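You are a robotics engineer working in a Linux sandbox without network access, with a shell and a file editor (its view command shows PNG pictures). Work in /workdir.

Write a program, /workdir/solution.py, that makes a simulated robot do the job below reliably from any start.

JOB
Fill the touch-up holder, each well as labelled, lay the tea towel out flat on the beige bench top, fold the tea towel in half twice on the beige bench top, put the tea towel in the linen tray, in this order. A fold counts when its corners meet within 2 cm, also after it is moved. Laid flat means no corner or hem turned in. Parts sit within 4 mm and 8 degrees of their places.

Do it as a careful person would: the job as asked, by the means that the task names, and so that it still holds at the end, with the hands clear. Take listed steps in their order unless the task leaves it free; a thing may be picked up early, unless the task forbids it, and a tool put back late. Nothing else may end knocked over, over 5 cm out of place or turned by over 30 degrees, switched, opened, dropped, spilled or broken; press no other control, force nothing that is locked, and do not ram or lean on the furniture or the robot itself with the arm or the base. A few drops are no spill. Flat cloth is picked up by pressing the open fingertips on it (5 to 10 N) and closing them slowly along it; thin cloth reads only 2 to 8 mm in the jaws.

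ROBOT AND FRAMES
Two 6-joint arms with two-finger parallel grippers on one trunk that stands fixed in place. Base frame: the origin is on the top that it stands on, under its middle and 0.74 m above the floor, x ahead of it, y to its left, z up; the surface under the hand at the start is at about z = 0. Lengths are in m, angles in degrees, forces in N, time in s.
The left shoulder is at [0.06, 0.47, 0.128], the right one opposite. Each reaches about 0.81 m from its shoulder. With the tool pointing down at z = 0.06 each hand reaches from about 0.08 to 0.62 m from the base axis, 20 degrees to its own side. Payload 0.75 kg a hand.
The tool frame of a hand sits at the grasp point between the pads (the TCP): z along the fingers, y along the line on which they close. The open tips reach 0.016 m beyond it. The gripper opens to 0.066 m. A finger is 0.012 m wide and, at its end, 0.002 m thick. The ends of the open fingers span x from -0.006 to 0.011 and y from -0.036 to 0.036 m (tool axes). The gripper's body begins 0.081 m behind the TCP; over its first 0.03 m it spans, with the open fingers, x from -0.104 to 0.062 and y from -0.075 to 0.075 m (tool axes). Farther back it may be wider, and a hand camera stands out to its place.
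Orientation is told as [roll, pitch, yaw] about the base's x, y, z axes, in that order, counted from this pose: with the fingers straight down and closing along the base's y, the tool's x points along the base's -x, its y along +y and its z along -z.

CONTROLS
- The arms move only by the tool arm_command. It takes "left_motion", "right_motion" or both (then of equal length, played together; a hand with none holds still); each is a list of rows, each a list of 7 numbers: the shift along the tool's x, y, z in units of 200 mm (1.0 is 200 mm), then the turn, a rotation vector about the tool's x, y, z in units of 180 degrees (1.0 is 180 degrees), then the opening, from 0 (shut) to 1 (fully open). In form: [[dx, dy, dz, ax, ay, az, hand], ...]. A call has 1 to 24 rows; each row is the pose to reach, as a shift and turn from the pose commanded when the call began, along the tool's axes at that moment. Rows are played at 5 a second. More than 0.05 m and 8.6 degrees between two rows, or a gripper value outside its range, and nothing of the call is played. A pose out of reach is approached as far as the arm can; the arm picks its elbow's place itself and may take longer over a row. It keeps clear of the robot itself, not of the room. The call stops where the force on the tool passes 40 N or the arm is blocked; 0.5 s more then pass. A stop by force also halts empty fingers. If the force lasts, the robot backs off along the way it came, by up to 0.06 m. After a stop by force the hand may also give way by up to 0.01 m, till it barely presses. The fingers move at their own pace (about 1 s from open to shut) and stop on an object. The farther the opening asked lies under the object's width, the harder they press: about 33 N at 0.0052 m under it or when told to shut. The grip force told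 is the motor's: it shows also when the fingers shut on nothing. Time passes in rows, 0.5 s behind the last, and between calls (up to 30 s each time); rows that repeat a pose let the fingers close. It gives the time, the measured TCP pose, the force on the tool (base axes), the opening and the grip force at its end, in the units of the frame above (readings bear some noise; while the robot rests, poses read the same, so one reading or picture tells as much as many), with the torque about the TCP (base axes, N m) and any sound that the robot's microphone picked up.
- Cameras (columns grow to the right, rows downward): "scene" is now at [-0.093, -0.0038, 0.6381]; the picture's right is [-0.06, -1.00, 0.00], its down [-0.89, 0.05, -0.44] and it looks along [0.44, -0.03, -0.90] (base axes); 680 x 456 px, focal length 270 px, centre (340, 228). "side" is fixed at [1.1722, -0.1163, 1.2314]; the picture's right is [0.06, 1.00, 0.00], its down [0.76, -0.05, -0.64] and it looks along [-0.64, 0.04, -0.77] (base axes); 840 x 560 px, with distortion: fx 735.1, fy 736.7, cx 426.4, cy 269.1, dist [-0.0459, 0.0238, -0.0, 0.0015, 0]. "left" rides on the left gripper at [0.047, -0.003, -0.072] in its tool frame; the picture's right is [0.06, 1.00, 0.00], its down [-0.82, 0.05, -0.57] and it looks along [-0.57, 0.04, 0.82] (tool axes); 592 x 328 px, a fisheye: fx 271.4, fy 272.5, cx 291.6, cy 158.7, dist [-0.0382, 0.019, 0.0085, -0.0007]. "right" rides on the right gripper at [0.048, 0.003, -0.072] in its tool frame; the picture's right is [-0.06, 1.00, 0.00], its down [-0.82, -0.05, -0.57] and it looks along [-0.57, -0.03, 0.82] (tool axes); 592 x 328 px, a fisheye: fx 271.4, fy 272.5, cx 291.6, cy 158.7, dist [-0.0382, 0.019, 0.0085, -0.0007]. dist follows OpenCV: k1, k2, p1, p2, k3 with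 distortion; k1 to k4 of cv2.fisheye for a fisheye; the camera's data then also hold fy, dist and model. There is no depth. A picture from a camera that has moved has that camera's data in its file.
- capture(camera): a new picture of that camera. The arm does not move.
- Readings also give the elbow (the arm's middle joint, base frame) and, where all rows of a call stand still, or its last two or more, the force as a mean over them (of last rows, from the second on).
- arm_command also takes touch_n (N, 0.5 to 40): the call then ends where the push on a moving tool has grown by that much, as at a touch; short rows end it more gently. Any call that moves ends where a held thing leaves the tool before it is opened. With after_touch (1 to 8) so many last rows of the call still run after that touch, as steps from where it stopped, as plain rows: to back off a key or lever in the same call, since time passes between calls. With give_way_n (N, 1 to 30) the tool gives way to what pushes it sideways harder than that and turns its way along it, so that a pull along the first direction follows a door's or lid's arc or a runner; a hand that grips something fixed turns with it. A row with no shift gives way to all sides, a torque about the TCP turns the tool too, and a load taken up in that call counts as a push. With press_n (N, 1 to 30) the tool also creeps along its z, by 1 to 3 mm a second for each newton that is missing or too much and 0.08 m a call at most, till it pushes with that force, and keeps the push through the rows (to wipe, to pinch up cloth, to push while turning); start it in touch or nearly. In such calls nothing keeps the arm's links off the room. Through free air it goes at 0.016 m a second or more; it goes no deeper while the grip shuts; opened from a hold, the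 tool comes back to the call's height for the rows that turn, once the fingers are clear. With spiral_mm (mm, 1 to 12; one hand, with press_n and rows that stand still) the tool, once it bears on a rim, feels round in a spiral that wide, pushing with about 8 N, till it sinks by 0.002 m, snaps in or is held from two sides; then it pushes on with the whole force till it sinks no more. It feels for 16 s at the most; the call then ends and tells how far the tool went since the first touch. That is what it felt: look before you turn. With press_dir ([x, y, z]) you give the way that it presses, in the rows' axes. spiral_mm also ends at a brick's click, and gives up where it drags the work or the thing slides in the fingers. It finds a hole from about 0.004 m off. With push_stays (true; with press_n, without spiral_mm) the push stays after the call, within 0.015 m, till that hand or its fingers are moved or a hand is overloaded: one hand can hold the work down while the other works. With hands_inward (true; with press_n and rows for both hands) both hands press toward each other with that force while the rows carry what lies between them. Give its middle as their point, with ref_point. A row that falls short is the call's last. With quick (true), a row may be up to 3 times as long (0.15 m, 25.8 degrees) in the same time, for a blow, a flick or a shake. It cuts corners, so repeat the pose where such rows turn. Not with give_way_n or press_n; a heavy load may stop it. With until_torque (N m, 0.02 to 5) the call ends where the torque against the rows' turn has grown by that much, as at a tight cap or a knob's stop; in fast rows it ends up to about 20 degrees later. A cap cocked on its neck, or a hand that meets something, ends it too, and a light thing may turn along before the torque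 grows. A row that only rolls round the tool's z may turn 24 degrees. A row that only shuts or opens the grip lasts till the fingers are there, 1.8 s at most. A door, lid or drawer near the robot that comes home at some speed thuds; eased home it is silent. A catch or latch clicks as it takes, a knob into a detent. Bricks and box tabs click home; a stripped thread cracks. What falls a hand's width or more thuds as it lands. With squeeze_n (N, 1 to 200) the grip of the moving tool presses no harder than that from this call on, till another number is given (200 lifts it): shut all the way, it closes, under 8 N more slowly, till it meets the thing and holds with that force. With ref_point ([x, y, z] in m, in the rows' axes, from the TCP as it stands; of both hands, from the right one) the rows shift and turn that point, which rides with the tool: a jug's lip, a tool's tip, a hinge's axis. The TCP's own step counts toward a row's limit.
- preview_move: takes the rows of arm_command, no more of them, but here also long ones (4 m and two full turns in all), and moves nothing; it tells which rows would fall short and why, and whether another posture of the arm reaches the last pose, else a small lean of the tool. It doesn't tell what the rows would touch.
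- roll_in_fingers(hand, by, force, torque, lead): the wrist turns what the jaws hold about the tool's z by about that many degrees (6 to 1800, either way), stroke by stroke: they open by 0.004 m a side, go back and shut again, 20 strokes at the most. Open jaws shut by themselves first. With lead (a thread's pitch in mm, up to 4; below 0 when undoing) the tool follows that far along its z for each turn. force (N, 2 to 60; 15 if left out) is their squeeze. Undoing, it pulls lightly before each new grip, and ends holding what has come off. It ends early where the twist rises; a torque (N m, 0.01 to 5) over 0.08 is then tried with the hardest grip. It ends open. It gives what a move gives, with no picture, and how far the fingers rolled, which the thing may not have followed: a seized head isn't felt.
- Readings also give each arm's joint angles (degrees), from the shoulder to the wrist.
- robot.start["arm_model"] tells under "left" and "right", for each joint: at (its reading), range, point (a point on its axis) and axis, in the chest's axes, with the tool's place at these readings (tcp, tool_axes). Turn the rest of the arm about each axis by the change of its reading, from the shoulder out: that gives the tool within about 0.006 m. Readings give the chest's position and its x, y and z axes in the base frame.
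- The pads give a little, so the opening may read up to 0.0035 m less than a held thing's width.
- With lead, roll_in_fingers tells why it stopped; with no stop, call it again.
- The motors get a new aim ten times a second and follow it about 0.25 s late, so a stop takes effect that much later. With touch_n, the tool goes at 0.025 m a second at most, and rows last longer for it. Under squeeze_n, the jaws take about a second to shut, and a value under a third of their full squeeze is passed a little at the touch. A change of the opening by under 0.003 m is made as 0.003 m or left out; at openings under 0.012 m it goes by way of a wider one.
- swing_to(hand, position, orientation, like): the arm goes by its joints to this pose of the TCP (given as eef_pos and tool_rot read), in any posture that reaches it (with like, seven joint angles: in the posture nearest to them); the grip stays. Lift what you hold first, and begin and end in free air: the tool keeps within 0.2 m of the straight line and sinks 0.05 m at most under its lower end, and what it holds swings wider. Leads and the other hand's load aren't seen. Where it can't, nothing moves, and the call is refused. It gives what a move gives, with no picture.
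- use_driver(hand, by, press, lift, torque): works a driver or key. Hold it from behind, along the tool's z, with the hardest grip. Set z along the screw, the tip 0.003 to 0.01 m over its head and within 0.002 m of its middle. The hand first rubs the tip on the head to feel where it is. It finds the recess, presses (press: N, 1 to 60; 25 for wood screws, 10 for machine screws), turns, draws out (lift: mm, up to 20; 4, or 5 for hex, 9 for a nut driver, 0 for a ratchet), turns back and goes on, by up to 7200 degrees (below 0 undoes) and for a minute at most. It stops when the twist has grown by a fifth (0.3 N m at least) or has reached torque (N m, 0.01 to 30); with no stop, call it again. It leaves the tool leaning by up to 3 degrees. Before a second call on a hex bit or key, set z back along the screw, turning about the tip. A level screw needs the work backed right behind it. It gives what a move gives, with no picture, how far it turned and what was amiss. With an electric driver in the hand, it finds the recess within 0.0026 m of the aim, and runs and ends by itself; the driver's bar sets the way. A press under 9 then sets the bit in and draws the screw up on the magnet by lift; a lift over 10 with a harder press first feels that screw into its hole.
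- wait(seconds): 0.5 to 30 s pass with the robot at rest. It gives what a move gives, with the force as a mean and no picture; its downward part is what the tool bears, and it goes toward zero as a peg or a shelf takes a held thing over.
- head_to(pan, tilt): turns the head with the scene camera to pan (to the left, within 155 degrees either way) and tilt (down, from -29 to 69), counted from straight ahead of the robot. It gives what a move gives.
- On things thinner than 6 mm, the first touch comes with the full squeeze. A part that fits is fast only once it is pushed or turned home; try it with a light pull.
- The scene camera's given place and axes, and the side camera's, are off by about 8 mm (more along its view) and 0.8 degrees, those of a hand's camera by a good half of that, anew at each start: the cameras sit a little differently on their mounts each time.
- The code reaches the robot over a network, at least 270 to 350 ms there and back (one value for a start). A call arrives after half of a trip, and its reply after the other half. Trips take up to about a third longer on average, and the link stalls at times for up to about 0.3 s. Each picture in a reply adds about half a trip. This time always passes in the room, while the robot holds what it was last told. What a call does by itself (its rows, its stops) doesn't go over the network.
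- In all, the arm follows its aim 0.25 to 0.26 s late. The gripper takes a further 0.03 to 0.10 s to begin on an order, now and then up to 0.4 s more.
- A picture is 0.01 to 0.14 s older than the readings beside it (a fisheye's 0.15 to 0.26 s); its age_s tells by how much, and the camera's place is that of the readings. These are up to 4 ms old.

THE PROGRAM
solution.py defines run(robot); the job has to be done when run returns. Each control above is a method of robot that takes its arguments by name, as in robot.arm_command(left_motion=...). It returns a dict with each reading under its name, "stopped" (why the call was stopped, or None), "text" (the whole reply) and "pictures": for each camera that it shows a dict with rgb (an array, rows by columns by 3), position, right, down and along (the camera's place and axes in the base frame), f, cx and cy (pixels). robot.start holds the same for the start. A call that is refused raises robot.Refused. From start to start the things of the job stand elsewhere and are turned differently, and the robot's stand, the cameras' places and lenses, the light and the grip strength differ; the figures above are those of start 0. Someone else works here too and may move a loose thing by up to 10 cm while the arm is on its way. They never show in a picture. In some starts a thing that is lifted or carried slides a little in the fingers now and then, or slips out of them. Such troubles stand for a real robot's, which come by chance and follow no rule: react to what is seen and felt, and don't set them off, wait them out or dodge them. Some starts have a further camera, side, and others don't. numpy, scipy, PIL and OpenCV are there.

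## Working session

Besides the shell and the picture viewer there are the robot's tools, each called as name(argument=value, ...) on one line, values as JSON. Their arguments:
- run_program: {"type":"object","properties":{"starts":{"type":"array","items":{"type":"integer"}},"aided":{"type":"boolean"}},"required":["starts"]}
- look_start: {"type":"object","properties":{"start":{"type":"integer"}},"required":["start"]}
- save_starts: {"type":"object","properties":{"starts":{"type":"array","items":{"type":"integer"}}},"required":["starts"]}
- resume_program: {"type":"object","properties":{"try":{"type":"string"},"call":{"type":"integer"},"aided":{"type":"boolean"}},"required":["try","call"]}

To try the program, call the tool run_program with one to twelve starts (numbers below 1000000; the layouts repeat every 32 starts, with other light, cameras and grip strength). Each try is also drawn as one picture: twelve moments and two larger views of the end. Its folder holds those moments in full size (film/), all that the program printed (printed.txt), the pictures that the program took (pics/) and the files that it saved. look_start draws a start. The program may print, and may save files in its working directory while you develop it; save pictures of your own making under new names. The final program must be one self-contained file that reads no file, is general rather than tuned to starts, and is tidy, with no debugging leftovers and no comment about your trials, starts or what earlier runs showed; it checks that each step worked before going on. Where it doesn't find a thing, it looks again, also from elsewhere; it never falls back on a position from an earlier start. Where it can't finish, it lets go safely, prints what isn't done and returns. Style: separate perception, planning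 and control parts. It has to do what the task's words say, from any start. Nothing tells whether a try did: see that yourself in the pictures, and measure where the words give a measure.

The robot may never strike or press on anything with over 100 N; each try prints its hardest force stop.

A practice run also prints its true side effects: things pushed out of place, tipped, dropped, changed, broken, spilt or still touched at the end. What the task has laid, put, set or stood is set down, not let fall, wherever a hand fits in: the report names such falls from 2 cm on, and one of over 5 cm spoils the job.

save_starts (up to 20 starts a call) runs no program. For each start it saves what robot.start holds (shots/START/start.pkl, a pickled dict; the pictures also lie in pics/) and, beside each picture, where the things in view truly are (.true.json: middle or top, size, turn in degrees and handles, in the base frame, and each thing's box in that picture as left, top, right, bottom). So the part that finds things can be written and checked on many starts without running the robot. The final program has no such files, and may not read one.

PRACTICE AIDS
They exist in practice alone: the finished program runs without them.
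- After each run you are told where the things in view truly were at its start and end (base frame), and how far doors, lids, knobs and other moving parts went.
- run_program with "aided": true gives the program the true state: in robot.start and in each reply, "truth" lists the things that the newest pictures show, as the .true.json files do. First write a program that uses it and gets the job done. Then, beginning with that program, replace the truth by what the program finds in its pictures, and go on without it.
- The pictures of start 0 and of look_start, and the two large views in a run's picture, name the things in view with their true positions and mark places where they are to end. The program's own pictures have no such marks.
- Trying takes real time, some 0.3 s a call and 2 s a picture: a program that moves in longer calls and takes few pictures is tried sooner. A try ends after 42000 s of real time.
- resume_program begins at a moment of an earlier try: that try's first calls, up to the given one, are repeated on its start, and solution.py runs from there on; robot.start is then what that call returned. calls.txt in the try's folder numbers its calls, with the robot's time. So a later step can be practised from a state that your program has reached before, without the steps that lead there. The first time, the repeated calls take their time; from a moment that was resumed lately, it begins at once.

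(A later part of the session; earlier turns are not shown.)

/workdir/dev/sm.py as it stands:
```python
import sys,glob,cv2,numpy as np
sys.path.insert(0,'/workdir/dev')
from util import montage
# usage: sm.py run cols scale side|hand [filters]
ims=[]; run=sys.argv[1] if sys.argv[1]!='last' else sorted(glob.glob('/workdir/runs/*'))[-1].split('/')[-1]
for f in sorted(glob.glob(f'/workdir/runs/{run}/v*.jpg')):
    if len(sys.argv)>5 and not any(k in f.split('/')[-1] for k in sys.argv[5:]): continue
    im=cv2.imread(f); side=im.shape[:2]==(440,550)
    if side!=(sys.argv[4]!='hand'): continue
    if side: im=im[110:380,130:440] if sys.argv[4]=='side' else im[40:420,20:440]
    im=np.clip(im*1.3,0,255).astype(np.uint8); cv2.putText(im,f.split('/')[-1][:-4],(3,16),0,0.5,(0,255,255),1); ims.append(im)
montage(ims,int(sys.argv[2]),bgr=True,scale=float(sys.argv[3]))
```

```bash
cd /workdir && cat exp/tw6.py exp/tw7.py exp/tw8.py exp/tw9.py
```

```text
exec(open('/workdir/exp/tw5.py').read())
def pinch_options(K,spot,u,gap,z=0.0):
    out=[]
    for flip in (0,np.pi):
        yaw=heading(u)+np.pi/2+flip
        for lean in np.radians(np.arange(-35,36,5)):
            g=tool_at(at(spot,z),pointing_down(yaw,lean))
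            if min(K.margin(g),K.margin(raised(g,g.p[2]+0.06)))>0.12 and room_for(K,g,gap)>0.01: out.append((abs(lean)+0.05*abs(wrap(yaw-K.azimuth(spot))),g))
    return out
LAY=dict(shallow=0.10,dip=0.035,drag=0.03,trace=False,hang_tilt=0.0,speed=0.08)
def lay_frames(end,n,half,tilt,drag=None,low=0.008):
    """spine frames from hanging to laid; the hands move along n"""
    F=lambda s,z,t: Pose(at(end-s*n,z),about_z(heading(n))@about_y(t))
    top=half-0.012; z1=top-LAY['dip']; s1=z1-0.01+LAY['drag']; k=LAY['hang_tilt']
    return [F(s1+LAY['shallow']+0.015,top+0.022,tilt*k),F(s1+LAY['shallow'],top+0.004,tilt*k),F(s1,z1,tilt*(0.2+0.8*k)),F(LAY['drag']+0.02,0.035,tilt),F(LAY['drag']*0.5,low+0.006,tilt),F(0,low,tilt)]
def dense(frames,step=0.04):
    out=[]
    for a,b in zip(frames,frames[1:]):
        n=int(max(length(b.p-a.p)/step,length(turn_between(a.R,b.R))/0.25))+1; out+=[blend(a,b,t) for t in np.arange(1,n+1)/n]
    return out
def plan_mlift(rig,spots,u,gap,half,end,n,tilt,z=0.0,drag=0.04):
    L,R=rig.arms; best=None; m=np.mean(spots,0)
    for sl,sr in (spots,spots[::-1]):
        nn=-left_of(unit(sl-sr)); n2=n
        if (-left_of(left_of(n))@n)<0: pass
        base=Pose(at(m,z),about_z(heading(nn if n[0]>0 else -nn)))
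        fr=lay_frames(end,n,half,tilt,drag); up=[base,Pose(at(m,half*0.7),base.R),fr[0]]; frames=dense(up+fr[1:],0.08)
        opts={}
        for a,s in ((L,sl),(R,sr)):
            opts[a]=[]
            for c,g in pinch_options(a.kinematics,s,u,gap,z):
                route=[compose(f,relative(base,g)) for f in frames]; mg=min(a.kinematics.margin(p) for p in route)
                if mg>0.05:
                    room=min(room_for(a.kinematics,p,0.0) for p in route); low=placed(route[-1],np.vstack(hand_parts()))[:,2].min()
                    if room>0.008 and low>0.008: opts[a].append((c,g,route,mg,room,low))
            log('   options',a.side,s,len(opts[a]))
        for ol,orr in sorted(itertools.product(opts[L],opts[R]),key=lambda o:o[0][0]+o[1][0]):
            c=ol[0]+orr[0]
            if best and c>=best[0]: break
            d=apart(L.kinematics,ol[1],R.kinematics,orr[1])
            if d>0.02: d=min(d,*(apart(L.kinematics,p,R.kinematics,q) for p,q in zip(ol[2],orr[2])))
            if d>0.02: best=(c,{L:ol[1],R:orr[1]},base,fr,d,ol[3:],orr[3:])
    if best is None: raise Trouble('no plan')
    log('   plan cost %.2f apart %.3f'%(best[0],best[4]),np.round(best[5],3),np.round(best[6],3),[np.degrees([np.arccos(-g.R[2,2]),yaw_of(g.R)]).round() for g in best[1].values()])
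    return best[1:4]
def fold(rig,spots,u,half,end,n,name,gap=0.042,press=6,tilt=np.radians(45),z=0.0,drag=0.04,squeeze=200):
    L,R=rig.arms; rig.capture('side'); c0=corners()
    G,base,fr=plan_mlift(rig,spots,u,gap,half,end,n,tilt,z,drag)
    for a in rig.arms: approach(rig,a,G[a],gap,0.15)
    for a in rig.arms: touch(rig,a,G[a]); level(rig,[a],press)
    cshow(rig,name+'touch'); close_together(rig,rig.arms,press,squeeze)
    log('   closed',[(a.gap,((tip(a)-placed(G[a],FINGERTIP))*1000).round(1)) for a in rig.arms]); tell(rig,'  after pinch',c0)
    P={a:a.pose for a in rig.arms}
    rig.travel({a:[Pose(a.aim.p+0.03*UP,a.aim.R)] for a in rig.arms},speed=0.1,rest=2)
    for a in rig.arms: rig.regain_command(a)
    log('   gaps',L.gap,R.gap); cshow(rig,name+'pinched'); tell(rig,'  raised',c0)
    if min(L.gap,R.gap)<0.001: snap(rig,'missed'); raise Trouble('missed')
    rel={a:relative(base,P[a]) for a in rig.arms}
    def follow(frames,**kw): return rig.travel({a:[compose(f,rel[a]) for f in frames] for a in rig.arms},**kw)
    follow(dense([raised(base,0.03),raised(base,half*0.7),fr[0]]),speed=0.1,rest=3); tell(rig,'  lifted'); pull(rig); snap(rig,name+'hang'); pairs(name+'hang')
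    rel={a:relative(fr[0],a.aim) for a in rig.arms}
    for a in rig.arms: rel[a].p[1]-=0.002*np.sign(rel[a].p[1])
    if LAY['trace']:
        for f in dense(fr,0.022):
            follow([f],speed=LAY['speed']); rig.capture('side'); t=(tip(L)+tip(R))/2; c=corners()
            log('     tip s,z',((t[:2]-end)@n*1000).round(),(t[2]*1000).round(),'corners behind',((t-c)[:,:2]@n*1000).round(),'z',(c[:,2]*1000).round())
            if LAY['trace']==2: show('tr',rig.capture('left').rgb[0:280,100:490])
    else: follow(dense(fr),speed=LAY['speed'],rest=1)
    log('   tips',tip(L),tip(R)); snap(rig,name+'down'); pairs(name+'down'); cshow(rig,name+'down')
    rig.travel({a:[Pose(a.aim.p+0.006*UP,a.aim.R)] for a in rig.arms},speed=0.01,gap=0.018)
    rig.travel({a:[Pose(a.aim.p+at(0.035*n,0.02),a.aim.R),Pose(a.aim.p+at(0.045*n,0.08),a.aim.R)] for a in rig.arms},speed=0.06); cshow(rig,name+'free'); snap(rig,name+'free'); pairs(name+'free')
    rig.travel({a:[Pose(a.aim.p+at(unit(a.aim.p-rig.other(a).aim.p)*0.05,0.05),a.aim.R)] for a in rig.arms}); park(rig,L,R); snap(rig,name); pairs(name)

def slide(rig,now,goal,local,press=2,step=0.05):
    """now, goal: flat poses of the piece; local: arm -> point in the piece's frame"""
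    count=int(max(length(placed(now,at(p,0))-placed(goal,at(p,0))) for p in local.values())*1.12/step)+1; turned=turn_between(now.R,goal.R)[2]; Y={}
    for a,p in local.items():
        K=a.kinematics; p0,p1=placed(now,at(p,0)),placed(goal,at(p,0)); Y[a]=K.azimuth(p0)+wrap(K.azimuth(p1)-K.azimuth(p0)-turned)/2
        g=hold_pose(K,p0,Y[a]); approach(rig,a,g,0.0,0.15)
    for a,p in local.items(): touch(rig,a,hold_pose(a.kinematics,placed(now,at(p,0)),Y[a]))
    own={a:(tip(a)-now.p)@now.R*[1,1,0] for a in local}
    for k in range(1,count+1):
        f=blend(now,goal,k/count); routes={}
        for a in local:
            g=hold_pose(a.kinematics,at(placed(f,own[a]*(1+0.02*k/count)),tip(a)[2]),Y[a]+turned*k/count); routes[a]=[g]
        log('   slide',k,[(tip(a)*1000).round() for a in local],'dist %.4f'%length(np.subtract(*[tip(a) for a in local])),'apart %.3f'%apart(rig.left.kinematics,routes[rig.left][0],rig.right.kinematics,routes[rig.right][0]),'room',[round(room_for(a.kinematics,routes[a][0],0.0),3) for a in local],[a.force[2] for a in local])
        rig.travel(routes,speed=0.06,press_n=press)
    rig.travel({a:[Pose(a.aim.p+0.04*UP,a.aim.R)] for a in local},speed=0.1)
    for a in local: rig.regain_command(a)
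def joint_way(K,a,b,n=8):
    p,q=K.inverse(a),K.inverse(b); return [K.forward(p+t*(q-p)) for t in np.linspace(0,1,n+1)[1:]]
def lifted(K,g,z):
    p=at(placed(g,FINGERTIP),z); az=K.azimuth(p); ax=np.array([np.sin(az),-np.cos(az),0])
    for lean in np.arange(0,1.8,0.03):
        h=tool_at(p,turn(ax*lean)@g.R)
        if K.margin(h)>0.1: return h
    return g
def park(rig,*arms):
    for a in sorted(arms,key=lambda a:-abs(tip(a)[1])):
        up=lifted(a.kinematics,a.aim,max(0.13,tip(a)[2])); rig.move(a,up,*joint_way(a.kinematics,up,parking_pose(a.kinematics))); rig.regain_command(a)
def approach(rig,a,g,gap,high):
    K=a.kinematics; over=raised(g,g.p[2]+0.035); b=rig.other(a)
    if length(a.aim.p[:2]-g.p[:2])>0.06 or length(turn_between(a.aim.R,g.R))>0.5:
        s=lifted(K,a.aim,max(tip(a)[2],high-0.016)); best=None
        for back in (0.0,0.04,0.08):
            e=lifted(K,Pose(g.p+at(unit(g.p-b.aim.p)*back,0),g.R),high-0.016); route=[s]+joint_way(K,s,e)+[blend(e,over,0.5),over]
            d=min(apart(K,p,b.kinematics,b.aim) for p in route)
            if best is None or d>best[0]+0.002: best=(d,route)
            if d>0.025: break
        route=best[1]
    else: route=[raised(a.aim,max(a.aim.p[2],over.p[2])),over]
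    log('   route room %.3f apart %.3f'%(min(room_for(K,p,gap) for p in route),min(apart(K,p,b.kinematics,b.aim) for p in route)))
    rig.move(a,*route,gap=gap,rest=2); rig.regain_command(a)
exec(open('/workdir/exp/tw6.py').read())
def iron(rig,a,t,d,inset=0.028):
    g=plan_pinch(rig,a,t+inset*d,d,0.066); approach(rig,a,g,0.03,0.12); touch(rig,a,g); level(rig,[a],5)
    rig.grip([a],0.066,rows=9,press_n=5,press_dir=down(a)); rise(rig,a)
def lay_frames(end,n,half,tilt,drag=None,low=0.008):
    F=lambda s,z,t: Pose(at(end-s*n,z),about_z(heading(n))@about_y(t))
    top=half-0.012; z1=top-LAY['dip']; s1=z1-0.01+LAY['drag']; k=LAY['hang_tilt']
    return [F(s1+LAY['shallow']+0.015,top+0.022,tilt*k),F(s1+LAY['shallow'],top+0.004,tilt*k),F(s1,z1,tilt*(0.2+0.8*k)),F(LAY['drag']+0.02,0.035,tilt),F(LAY['drag']*0.5,low+0.006,tilt),F(0,low,tilt)]
def lift_frames(base,half,first):
    high=half+0.015; mid=Pose(at(base.p,high),base.R)
    return [base,raised(base,0.03),mid,first]
def plan_mlift(rig,spots,u,gap,half,end,n,tilt,z=0.0,drag=0.04):
    L,R=rig.arms; best=None; m=np.mean(spots,0)
    for sl,sr in (spots,spots[::-1]):
        nn=-left_of(unit(sl-sr)); base=Pose(at(m,z),about_z(heading(nn if n[0]>0 else -nn)))
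        fr=lay_frames(end,n,half,tilt,drag); frames=dense(lift_frames(base,half,fr[0])+fr[1:],0.08); opts={}
        for a,s in ((L,sl),(R,sr)):
            opts[a]=[]
            for c,g in pinch_options(a.kinematics,s,u,gap,z):
                route=[compose(f,relative(base,g)) for f in frames]; mg=min(a.kinematics.margin(p) for p in route)
                q6=np.array([a.kinematics.inverse(p)[5] for p in [g]+route])
                if mg>0.05 and np.abs(np.diff(q6)).max()<2:
                    room=min(room_for(a.kinematics,p,0.0) for p in route); low=placed(route[-1],np.vstack(hand_parts()))[:,2].min()
                    if room>0.008 and low>0.008: opts[a].append((c,g,route,mg,room,low))
            log('   options',a.side,s,len(opts[a]))
        for ol,orr in sorted(itertools.product(opts[L],opts[R]),key=lambda o:o[0][0]+o[1][0]):
            c=ol[0]+orr[0]
            if best and c>=best[0]: break
            d=apart(L.kinematics,ol[1],R.kinematics,orr[1])
            if d>0.02: d=min(d,*(apart(L.kinematics,p,R.kinematics,q) for p,q in zip(ol[2],orr[2])))
            if d>0.02: best=(c,{L:ol[1],R:orr[1]},base,fr,d,ol[3:],orr[3:])
    if best is None: raise Trouble('no plan')
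    log('   plan cost %.2f apart %.3f'%(best[0],best[4]),np.round(best[5],3),np.round(best[6],3),[np.degrees([np.arccos(-g.R[2,2]),yaw_of(g.R)]).round() for g in best[1].values()])
    return best[1:4]
def spread(name):
    c=corners(); D=length(c[:,None]-c)*1000; log(name,'SPREAD 01 %.0f 32 %.0f 03 %.0f 12 %.0f 02 %.0f 13 %.0f'%(D[0,1],D[3,2],D[0,3],D[1,2],D[0,2],D[1,3]),((c-c.mean(0)*[1,1,0])*1000).round().astype(int).tolist(),'top',DEV['truth']['tea towel']['top_z'])
def shot(rig,name):
    im=rig.capture('side').rgb[60:500,130:680]; show(name,im); spread(name)
def fold(rig,spots,u,half,end,n,name,gap=0.042,press=6,tilt=np.radians(45),z=0.0,drag=0.04,squeeze=200):
    L,R=rig.arms; rig.capture('side'); c0=corners()
    G,base,fr=plan_mlift(rig,spots,u,gap,half,end,n,tilt,z,drag)
    for a in rig.arms: approach(rig,a,G[a],gap,0.15)
    for a in rig.arms: touch(rig,a,G[a]); level(rig,[a],press)
    cshow(rig,name+'touch'); close_together(rig,rig.arms,press,squeeze)
    log('   closed',[(a.gap,((tip(a)-placed(G[a],FINGERTIP))*1000).round(1)) for a in rig.arms]); tell(rig,'  after pinch',c0)
    P={a:a.pose for a in rig.arms}
    rig.travel({a:[Pose(a.aim.p+0.03*UP,a.aim.R)] for a in rig.arms},speed=0.1,rest=2)
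    for a in rig.arms: rig.regain_command(a)
    log('   gaps',L.gap,R.gap)
    if min(L.gap,R.gap)<0.001: snap(rig,'missed'); raise Trouble('missed')
    rel={a:relative(base,P[a]) for a in rig.arms}
    def follow(frames,**kw): return rig.travel({a:[compose(f,rel[a]) for f in frames] for a in rig.arms},**kw)
    follow(dense(lift_frames(base,half,fr[0])[1:]),speed=0.1,rest=3); pull(rig); shot(rig,name+'hang'); cshow(rig,name+'hang'); log('   tips',tip(L),tip(R))
    rel={a:relative(fr[0],a.aim) for a in rig.arms}
    for a in rig.arms: rel[a].p[1]-=0.002*np.sign(rel[a].p[1])
    if LAY['trace']:
        for f in dense(fr,0.03):
            follow([f],speed=LAY['speed']); rig.capture('side'); t=(tip(L)+tip(R))/2; c=corners()
            log('     tip s,z',((t[:2]-end)@n*1000).round(),(t[2]*1000).round(),'corners behind',((t-c)[:,:2]@n*1000).round(),'z',(c[:,2]*1000).round())
    else: follow(dense(fr),speed=LAY['speed'],rest=1)
    log('   tips',tip(L),tip(R)); shot(rig,name+'down'); cshow(rig,name+'down')
    rig.travel({a:[Pose(a.aim.p+0.006*UP,a.aim.R)] for a in rig.arms},speed=0.01,gap=0.018)
    rig.travel({a:[Pose(a.aim.p+at(0.035*n,0.02),a.aim.R),Pose(a.aim.p+at(0.045*n,0.08),a.aim.R)] for a in rig.arms},speed=0.06)
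    rig.travel({a:[Pose(a.aim.p+at(unit(a.aim.p-rig.other(a).aim.p)*0.05,0.05),a.aim.R)] for a in rig.arms}); park(rig,L,R); shot(rig,name)
exec(open('/workdir/exp/tw7.py').read())
import fcntl
def variant():
    with open('/workdir/tmp/queue.txt','r+') as f:
        fcntl.flock(f,fcntl.LOCK_EX); lines=f.read().splitlines(); f.seek(0); f.truncate(); f.write('\n'.join(lines[1:])+'\n')
    v=eval('dict(%s)'%lines[0]); log('VARIANT',lines[0]); return v
def hshow(rig,a,name): show(name,np.hstack([rig.look(b).rgb[0:280,100:490] for b in (a,rig.other(a))]))
def plan_one(a,spot,u,gap,half,end,n,tilt,z=0.0):
    K=a.kinematics; best=None; fr=lay_frames(end,n,half,tilt)
    for s in (1,-1):
        base=Pose(at(spot,z),about_z(heading(s*u))); frames=dense(lift_frames(base,half,fr[0])+fr[1:],0.08)
        for c,g in pinch_options(K,spot,u,gap,z):
            route=[compose(f,relative(base,g)) for f in frames]; mg=min(K.margin(p) for p in route); q6=np.array([K.inverse(p)[5] for p in [g]+route])
            c+=0.1*length(turn_between(base.R,about_z(heading(n))))
            if mg>0.05 and np.abs(np.diff(q6)).max()<2 and (best is None or c<best[0]) and min(room_for(K,p,0.0) for p in route)>0.008: best=(c,g,base,fr,mg)
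    if best is None: raise Trouble('no plan')
    log('   plan cost %.2f margin %.2f'%(best[0],best[4]),np.degrees([np.arccos(-best[1].R[2,2]),yaw_of(best[1].R)]).round()); return best[1:4]
def watch(rig,b,p,yaw=None,lean=0.9,far=0.22):
    K=b.kinematics; az=K.azimuth(p); g=looking_at(np.array(p),pointing_down(az if yaw is None else yaw,lean,az),far)
    rig.move(b,*joint_way(K,b.aim,g),gap=FULL_GAP)
def fold_one(rig,a,spot,u,half,end,n,name,gap=0.042,press=6,tilt=np.radians(45),z=0.002,squeeze=200):
    rig.capture('side'); c0=corners(); g,base,fr=plan_one(a,spot,u,gap,half,end,n,tilt,z)
    approach(rig,a,g,gap,0.15); touch(rig,a,g); level(rig,[a],press); hshow(rig,a,name+'touch'); close_together(rig,[a],press,squeeze)
    log('   closed',a.gap,((tip(a)-placed(g,FINGERTIP))*1000).round(1)); tell(rig,'  after pinch',c0); rel=relative(base,a.pose)
    rise(rig,a,0.03,rest=2); log('   gap',a.gap)
    if a.gap<0.001: snap(rig,'missed'); raise Trouble('missed')
    def follow(frames,**kw): return rig.move(a,*[compose(f,rel) for f in frames],**kw)
    follow(dense(lift_frames(base,half,fr[0])[1:]),speed=0.1,rest=5); shot(rig,name+'hang'); hshow(rig,a,name+'hang'); log('   tip',tip(a))
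    if LAY['trace']:
        for f in dense(fr,0.03):
            follow([f],speed=LAY['speed']); rig.capture('side'); t=tip(a); c=corners()
            log('     tip s,z',((t[:2]-end)@n*1000).round(),(t[2]*1000).round(),'corners behind',((t-c)[:,:2]@n*1000).round(),'aside',((t-c)[:,:2]@left_of(n)*1000).round(),'z',(c[:,2]*1000).round())
    else: follow(dense(fr),speed=LAY['speed'],rest=1)
    log('   tip',tip(a)); shot(rig,name+'down'); hshow(rig,a,name+'down')
    rig.move(a,Pose(a.aim.p+0.006*UP,a.aim.R),speed=0.01,gap=0.022)
    rig.move(a,Pose(a.aim.p+at(0.035*n,0.02),a.aim.R),Pose(a.aim.p+at(0.045*n,0.08),a.aim.R),speed=0.06); park(rig,a); shot(rig,name)
def strip(n):
    c=corners()[:,:2]; v=unit(c[3]+c[2]-c[0]-c[1]); f=left_of(v); f=f*np.sign(f@n); return c.mean(0),v,f
def level(rig,arms,press=6,most=7,guess=0.0):
    a=arms[0]; lo,hi=None,None; step=0.0; hist=[]; push=np.radians(0.35)
    for k in range(most):
        c=a.command; axis=unit(np.cross(c.R[:,1],UP)); goal=pivoted(c,placed(c,FINGERTIP),np.r_[0,0,0,axis*step])
        rig.play({a:[goal]*3},{a:[a.told_gap]*3},press_n=press,press_dir=down(a),push_stays=True)
        axis=unit(np.cross(a.pose.R[:,1],UP)); tilt=tilt_of(a.pose.R); cop=-(torque(a)@axis)/max(a.force[2],3)/(a.gap/2)
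        hist.append('%.2f/%.2f/%.0f'%(np.degrees(tilt),cop,a.force[2]))
        if abs(cop)<0.5 and a.force[2]>0.5*press and abs(tilt-guess)<0.02: break
        if a.force[2]<=0.5*press and abs(cop)<0.5: step=0.0; continue
        if cop>0: hi=tilt
        else: lo=tilt
        if lo is not None and hi is not None: step=-np.sign(cop)*np.clip(abs(hi-lo)/2,0.002,0.008)
        else: step=-np.sign(cop)*max((tilt-guess)*np.sign(cop)+0.5*push,push*(1+0.5*k))
    log('   level',a.side,*hist,'at',tip(a))
def peek(rig,a,p,name,lean=1.0,far=0.13,toward=None):
    K=a.kinematics; az=K.azimuth(p) if toward is None else toward
    for l in np.arange(lean,0,-0.05):
        g=looking_at(np.array(p,float),pointing_down(az,l,az),far)
        g=raised(g,g.p[2]+max(0,0.012-placed(g,hand_skin(0.066))[:,2].min()))
        if K.margin(g)>0.05 and room_for(K,g,0.066)>0.008: break
    s=lifted(K,a.aim,0.12); e=raised(g,max(g.p[2],0.12))
    rig.move(a,s,*joint_way(K,s,e),g,gap=FULL_GAP,rest=2); show(name,rig.look(a).rgb[0:280,0:592]); rig.move(a,e)
exec(open('/workdir/exp/tw8.py').read())
def release2(rig,n,gap=0.04):
    for a in rig.arms: rig.regain_command(a)
    rig.travel({a:[Pose(a.aim.p+0.010*UP,a.aim.R)] for a in rig.arms},speed=0.01,gap=gap)
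    rig.travel({a:[Pose(a.aim.p-0.035*a.aim.R[:,2]+at(0.008*n,0),a.aim.R),Pose(a.aim.p-0.08*a.aim.R[:,2]+0.03*UP,a.aim.R)] for a in rig.arms},speed=0.05)
def spine_from_above(rig,a,guess,n,name):
    K=a.kinematics; R=pointing_down(heading(n)-np.pi/2 if abs(wrap(heading(n)-np.pi/2-K.azimuth(guess)))<np.pi/2 else heading(n)+np.pi/2)
    g=looking_at(at(guess,0.0),R,0.17); s=lifted(K,a.aim,0.12); rig.move(a,s,*joint_way(K,s,raised(g,0.13)),g,gap=FULL_GAP,rest=2); rig.regain_command(a)
    v=rig.look(a); show(name,v.rgb[0:280,100:490]); ch,col,m=cloth_chart(v,guess,0.12,0.001,z=0.008); P=ch.places[largest_patch(m)]-guess
    s,t=P@n,P@left_of(n); front=np.array([s[abs(t-k)<0.004].max(initial=-1) for k in np.arange(-0.06,0.061,0.02)]); near=s>front[3]-0.04
    log('   spine front',(front*1000).round(),'sides',(t[near].min()*1000).round(),(t[near].max()*1000).round())
    return front
def tray_frames(tray,n,L,tilt,end=0.105):
    rim=tray.p[:2]-0.147*n; F=lambda s,z,t: Pose(at(rim+s*n,z),about_z(heading(n))@about_y(t))
    out=[F(-0.05,L+0.05,tilt),F(-0.045,L+0.016,tilt),F(0.02,L+0.008,tilt)]
    for ang,r in ((70,L-0.03),(55,L-0.045),(40,L-0.055),(25,L-0.04)): out.append(F(r*np.cos(np.radians(ang)),0.03+r*np.sin(np.radians(ang)),tilt))
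    return out+[F(L+0.01,0.045,tilt),F(0.147+end,0.016,tilt)]
def carry(rig,spot,n,V):
    a=rig.right; K=a.kinematics; gap=V['gap']; tilt=np.radians(V.get('tilt',0)); rig.capture('side'); c0=corners()
    yaw=heading(n)+np.pi/2; yaw+=np.pi*(abs(wrap(yaw-K.azimuth(spot)))>np.pi/2)
    base=Pose(at(spot,0),about_z(heading(n)))
    if V['mode']=='edge':
        g=tool_at(at(spot+(V['off']-gap/2)*n,0.003),pointing_down(yaw)); s=np.sign(g.R[:2,1]@n); guess=-s*np.arcsin(V.get('thick',0.004)/gap)
        g=pivoted(g,placed(g,FINGERTIP),np.r_[0,0,0,unit(np.cross(g.R[:,1],UP))*guess]); log('   guess',np.degrees(guess),np.degrees(tilt_of(g.R)))
        approach(rig,a,g,gap,0.12); touch(rig,a,g); level(rig,[a],V['press'],guess=guess); hshow(rig,a,'touch'); close_together(rig,[a],V['press'])
    else:
        R=pointing_down(yaw,tilt,heading(-n)); low=R[:,1]*np.sign(R[:2,1]@n)*gap/2; G=lambda s,z: tool_at(at(spot+s*n,z)-low,R)
        approach(rig,a,G(0.02,0.0),gap,0.12); touch(rig,a,G(0.02,0.0)); rig.grip([a],gap,rows=3,press_n=2,press_dir=down(a)); hshow(rig,a,'touch'); log('   low tip',tip(a)+low)
        v=(G(-V['deep'],0).p-a.pose.p)*[1,1,0]; press_drag(rig,{a:v},press=2,n=8); log('   low tip',tip(a)+low); hshow(rig,a,'under'); tell(rig,'  scooped',c0)
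        rig.play({a:[Pose(a.command.p+k/8*low,a.command.R) for k in range(1,9)]},{a:np.linspace(gap,0,9)[1:]}); rig.grip([a],0.0,rows=3)
    log('   closed',a.gap,tip(a)); tell(rig,'  after pinch',c0); hshow(rig,a,'closed')
    base=Pose(at(tip(a),0),about_z(heading(n))@about_y(tilt)); rel=relative(base,a.pose); rise(rig,a,0.03,rest=2); log('   gap',a.gap)
    def follow(frames,**kw): return rig.move(a,*[compose(f,rel) for f in frames],**kw)
    t2=np.radians(V.get('tilt2',20)); F=lambda p,t: Pose(np.array(p),about_z(heading(n))@about_y(t)); x,y=base.p[:2]
    follow(dense([raised(base,0.03),F([x+0.03,y,0.12],t2),F([x+0.09,y,0.20],t2),F([x+0.11,y-0.04,0.25],t2)]),speed=0.1,rest=4); shot(rig,'hang'); hshow(rig,a,'hang'); t=tip(a); log('   hang',((corners()-t)*1000).round().tolist())
    fr=tray_frames(ROOM.tray,np.array([-1.0,0]),V.get('L',0.2),t2)
    follow(dense([F([x+0.11,y-0.04,0.25],t2),fr[0]]),speed=0.12,rest=4)
    for f in fr[1:]:
        rig.home_in(a,compose(f,rel),speed=0.07); rig.capture('side'); t=tip(a); c=corners()
        log('     tip',(t*1000).round(),'corners x',(c[:,0]*1000).round(),'y',(c[:,1]*1000).round(),'z',(c[:,2]*1000).round())
        if f is fr[4]: wide(rig,'rim')
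    wide(rig,'down'); rig.move(a,Pose(a.aim.p+0.01*UP,a.aim.R),speed=0.01,gap=0.04); rig.move(a,Pose(a.aim.p-0.04*a.aim.R[:,2],a.aim.R),Pose(a.aim.p+0.12*UP,a.aim.R),speed=0.05)
    rig.move(a,tool_at([0.33,-0.2,0.16],a.aim.R)); wide(rig,'end')
def wide(rig,name):
    im=rig.capture('side').rgb[110:550,0:550]; show(name,im); spread(name)
def release3(rig,n,gap=0.04):
    for a in rig.arms: rig.regain_command(a)
    for a in rig.arms:
        b=rig.other(a); out=unit((tip(a)-tip(b))*[1,1,0])
        rig.move(a,Pose(a.aim.p+0.012*UP,a.aim.R),speed=0.01,gap=gap); hshow(rig,a,a.side+'open'); spread('open %.3f'%a.gap)
        rig.move(a,Pose(a.aim.p-0.02*a.aim.R[:,2]+0.015*out,a.aim.R),speed=0.03,rest=2); hshow(rig,a,a.side+'out'); log(tip(a),a.force)
        rig.move(a,Pose(a.aim.p-0.02*a.aim.R[:,2]+0.015*out,a.aim.R),speed=0.03,rest=2); hshow(rig,a,a.side+'out2'); log(tip(a),a.force); shot(rig,a.side+'out2')
def release3(rig,n,gap=0.04):
    for a in rig.arms: rig.regain_command(a)
    for a in rig.arms:
        b=rig.other(a); out=unit((tip(a)-tip(b))*[1,1,0])
        rig.move(a,Pose(a.aim.p+0.012*UP,a.aim.R),speed=0.01,gap=gap)
        rig.move(a,Pose(a.aim.p-0.04*a.aim.R[:,2]+0.03*out,a.aim.R),speed=0.04,rest=1)
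def shove(rig,a,p,v,press=3):
    g=hold_pose(a.kinematics,at(p,0.004),a.kinematics.azimuth(p)); approach(rig,a,g,0.0,0.12); touch(rig,a,g); log('   shove z',tip(a))
    press_drag(rig,{a:v},press=press,n=int(length(v)/0.012)+1); rise(rig,a)
def hshow(rig,a,name): show(name,rig.look(a).rgb[0:280,100:490])
```

```bash
cd /workdir && for f in e11 e31 e32 resume; do echo "#### $f"; cat exp/$f.py; done; ls exp; cat dev/util.py dev/lg.sh dev/both.sh dev/harness.py
```

```text
#### e11
exec(open('/workdir/exp/tw2.py').read())
def run(robot):
    rig,holder,bench=begin(robot,'/workdir/runs/016_start0/cal.pkl'); L,R=rig.arms
    y=-0.05; H=np.pi/2
    t,d=head_tip(rig,np.array([0.43,-0.06]),unit([-1,-0.3]),'h0')
    pinch2(rig,R,t+0.022*d,heading(d),gap=0.035)
    go(rig,{R:([[0.30,y-0.05,0.3],[0.30,y-0.03,0.57]],[None,H])}); snap(rig,'hang')
    shake(rig,[R],[0.0,0.0,-0.024],n=3); rig.call('wait',seconds=1); snap(rig,'shaken')
    low=corners()[:,2].min(); z=0.57-low
    go(rig,{R:([[0.30,y+0.12,z+0.02],[0.30,y+0.0,z-0.08],[0.30,y-0.2,z-0.27]],H)},speed=0.12); snap(rig,'dragged')
    take(rig,L,3)
    go(rig,{L:([[0.32,y+0.15,0.15]],None)})
    go(rig,{L:([[0.36,y+0.18,0.34]],-H),R:([[0.36,y-0.18,0.34]],H)},rest=2)
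    half=pull_taut(rig); snap(rig,'taut')
    shake(rig,[L,R],[0.0,0,0.02],n=3); rig.call('wait',seconds=1); snap(rig,'shaken')
    lay(rig,y,half-0.01,(-H,H),x0=0.46,x1=0.2,z0=0.27,z1=0.04); snap(rig,'laid')
    c=corners(); i=c[:,0].argmax(); a=L if c[i,1]>y else R; b=rig.other(a)
    release(rig,[a]); take(rig,a,i)
    snap(rig,'third')
    go(rig,{a:([tip(a)+0.15*UP],None),b:([tip(b)+0.15*UP],None)})
    go(rig,{L:([[0.36,y+0.12,0.36]],-H/2),R:([[0.36,y-0.12,0.36]],H/2)},rest=2); snap(rig,'pair')
    half=pull_taut(rig); snap(rig,'taut')
    shake(rig,[L,R],[0.0,0,0.02],n=3); rig.call('wait',seconds=1); snap(rig,'shaken')
    lay(rig,y,half-0.005,(-H/2,H/2),x0=0.46,x1=0.16,z0=0.31,z1=0.015); snap(rig,'laid')
    release(rig,[L,R]); park(rig,L,R); snap(rig,'end')
#### e31
exec(open('/workdir/exp/tw8.py').read())
def run(robot):
    rig=setup(robot); L,R=rig.arms; LAY.update(hang_tilt=0.3)
    c=tell(rig,'start')
    for a,i in ((R,1),(L,2)): iron(rig,a,c[i,:2],bis(c,i))
    park(rig,L,R); c=tell(rig,'ironed')[:,:2]; shot(rig,'ironed')
    v=unit(c[3]-c[0]); f=-left_of(v); n=np.array([-1.0,0.0])
    fold(rig,[(c[3]+c[2])/2-0.014*v,(c[0]+c[1])/2+0.014*v],f,0.1475,np.array([0.21,-0.03]),n,'f1')
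    m,v,f=strip(n); now=flat_pose(m+0.071*f,heading(v))
    slide(rig,now,flat_pose((0.31,-0.02),np.pi-0.001),{L:np.array([0.15,0.03]),R:np.array([-0.16,-0.03])}); park(rig,L,R); shot(rig,'turned')
    m,v,f=strip(np.array([0,-1.0])); c=corners()[:,:2]; hem=max((c[0]+c[3])/2,(c[1]+c[2])/2,key=lambda p:p@f); LAY.update(hang_tilt=1.0,shallow=0.13,dip=0.04,drag=0.015,trace=1)
    fold(rig,[hem+0.012*f,m+(0.142-0.012)*f],v,0.2175,np.array([0.178,-0.01]),n,"f2",z=0.002,tilt=np.radians(30),gap=0.048,press=8)
    c=corners().mean(0); peek(rig,L,[0.30,c[1],0.01],'peekL'); park(rig,L); peek(rig,R,[0.22,c[1]-0.1,0.01],'peekR'); park(rig,R)
#### e32
exec(open('/workdir/exp/tw9.py').read())
def run(robot):
    rig=setup(robot); L,R=rig.arms; V=variant(); n=np.array([-1.0,0.0]); mid=(tip(L)+tip(R))[:2]/2
    release3(rig,n); park(rig,L); v=np.array([0.10,-0.08]); shove(rig,R,mid-0.09*n,v); mid=mid+v; shot(rig,'shoved')
    front=spine_from_above(rig,R,mid,n,'above'); side=V['side']
    carry(rig,mid+np.interp(-side,np.arange(-0.06,0.061,0.02),front)*n+[0,side],n,V)
#### resume
def save_cal(rig,holder,bench):
    key=tuple(np.round(DEV['truth']['cleaner bottle']['centre'][:2],2)) if 'truth' in DEV else None
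    pickle.dump(dict(arms=[(a.kinematics.joint_errors,tuple(a.mount)) for a in rig.arms],head=tuple(rig.head_camera),holder=tuple(holder),bench=bench),open('cal.pkl','wb'))
def load_cal(rig,path):
    d=pickle.load(open(path,'rb'))
    for a,(j,m) in zip(rig.arms,d['arms']): a.kinematics.joint_errors=j; a.mount=Pose(*m)
    rig.head_camera=Pose(*d['head']); return Pose(*d['holder']),d['bench']
common.py
e1.py
e10.py
e11.py
e12.py
e13.py
e14.py
e15.py
e16.py
e17.py
e18.py
e19.py
e2.py
e20.py
e21.py
e22.py
e23.py
e24.py
e25.py
e26.py
e27.py
e28.py
e29.py
e3.py
e30.py
e31.py
e32.py
e4.py
e5.py
e6.py
e7.py
e8.py
e9.py
resume.py
tw.py
tw2.py
tw3.py
tw4.py
tw5.py
tw6.py
tw7.py
tw8.py
tw9.py
import sys; sys.path.insert(0,'/workdir/dev')
from sol import *
import json,glob
NAMES=['cleaner bottle', 'swab tube', 'cavity paint pot', 'primer pot', 'thinner bottle', 'polish jar', 'grease pot', 'brush tube', 'sanding paste pot']
def start(s):
    st=pickle.load(open(f'/workdir/shots/{s}/start.pkl','rb')); th={}
    for f in glob.glob(f'/workdir/shots/{s}/pics/*.true.json'):
        for t in json.load(open(f))['things']: th[t['name']]=t
    return st,th
def rpy(v): return Rotation.from_euler('xyz',v,degrees=True).as_matrix()@FINGERS_DOWN
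def montage(ims,cols,path='/workdir/tmp/a.png',scale=1,bgr=False):
    ims=[np.ascontiguousarray(i if i.ndim==3 else np.dstack([i]*3)) for i in ims]
    H=max(i.shape[0] for i in ims); W=max(i.shape[1] for i in ims)
    ims=[np.pad(i,((0,H-i.shape[0]),(0,W-i.shape[1]),(0,0))) for i in ims]
    while len(ims)%cols: ims.append(ims[0]*0)
    M=np.vstack([np.hstack(ims[i:i+cols]) for i in range(0,len(ims),cols)])
    if scale!=1: M=cv2.resize(M,None,fx=scale,fy=scale,interpolation=cv2.INTER_AREA if scale<1 else cv2.INTER_CUBIC)
    cv2.imwrite(path,M if bgr else M[...,::-1])
def mkview(d):
    v=View.__new__(View)
    for k,x in d.items(): setattr(v,k,Pose(*x) if isinstance(x,tuple) else x)
    b=bench_colour_in(v); balance(v,BENCH_COLOUR if b is None else b); return v
KN={k.name:k for k in KINDS}
#!/bin/bash
cd /workdir; d=$(ls -d runs/* | tail -1); echo $d; grep -v "stopped in row\|pinch plan" $d/log.txt | cut -c1-${1:-250}; tail -5 $d/printed.txt | cut -c1-300
#!/bin/bash
cd /workdir; python3 dev/sm.py last ${1:-4} ${2:-1.1} side; cp tmp/a.png tmp/b.png; python3 dev/sm.py last ${3:-4} ${4:-0.8} hand; python3 -c "
import cv2,numpy as np
a=cv2.imread('tmp/a.png'); b=cv2.imread('tmp/b.png'); W=max(a.shape[1],b.shape[1])
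c=np.vstack([np.pad(i,((0,0),(0,W-i.shape[1]),(0,0))) for i in (b,a)]); s=min(1,1400/W,1200/c.shape[0])
cv2.imwrite('tmp/a.png',cv2.resize(c,None,fx=s,fy=s,interpolation=cv2.INTER_AREA))"
from util import *
import sol,time
def load(name):
    src=open('/workdir/dev/sol.py').read(); g={}; exec(src,g); exec(open('/workdir/exp/%s.py'%name).read(),g)
    class A:
        def __init__(s,side): s.side=side; s.kinematics=g['Kinematics'](side)
    class Rg: arms=[A('left'),A('right')]
    g['ROOM']=g['Room']([a.kinematics for a in Rg.arms],g['flat_pose']((0.469,0.322)),g['flat_pose']((0.41,-0.415))); g['Rg']=Rg
    return {k:v for k,v in g.items() if not k.startswith('__')},g
def why(K,p):
    q=K.inverse(p); low,high=K.LIMITS.T
    v=dict(**{'lo%d'%i:x for i,x in enumerate(q-low)},**{'hi%d'%i:x for i,x in enumerate(high-q)},stretch=q[2]-np.radians(26),wrist=q[4]-np.radians(15),roll=np.radians(100)-abs(q[3]))
    k=min(v,key=v.get); return '%s %.2f'%(k,v[k])
```

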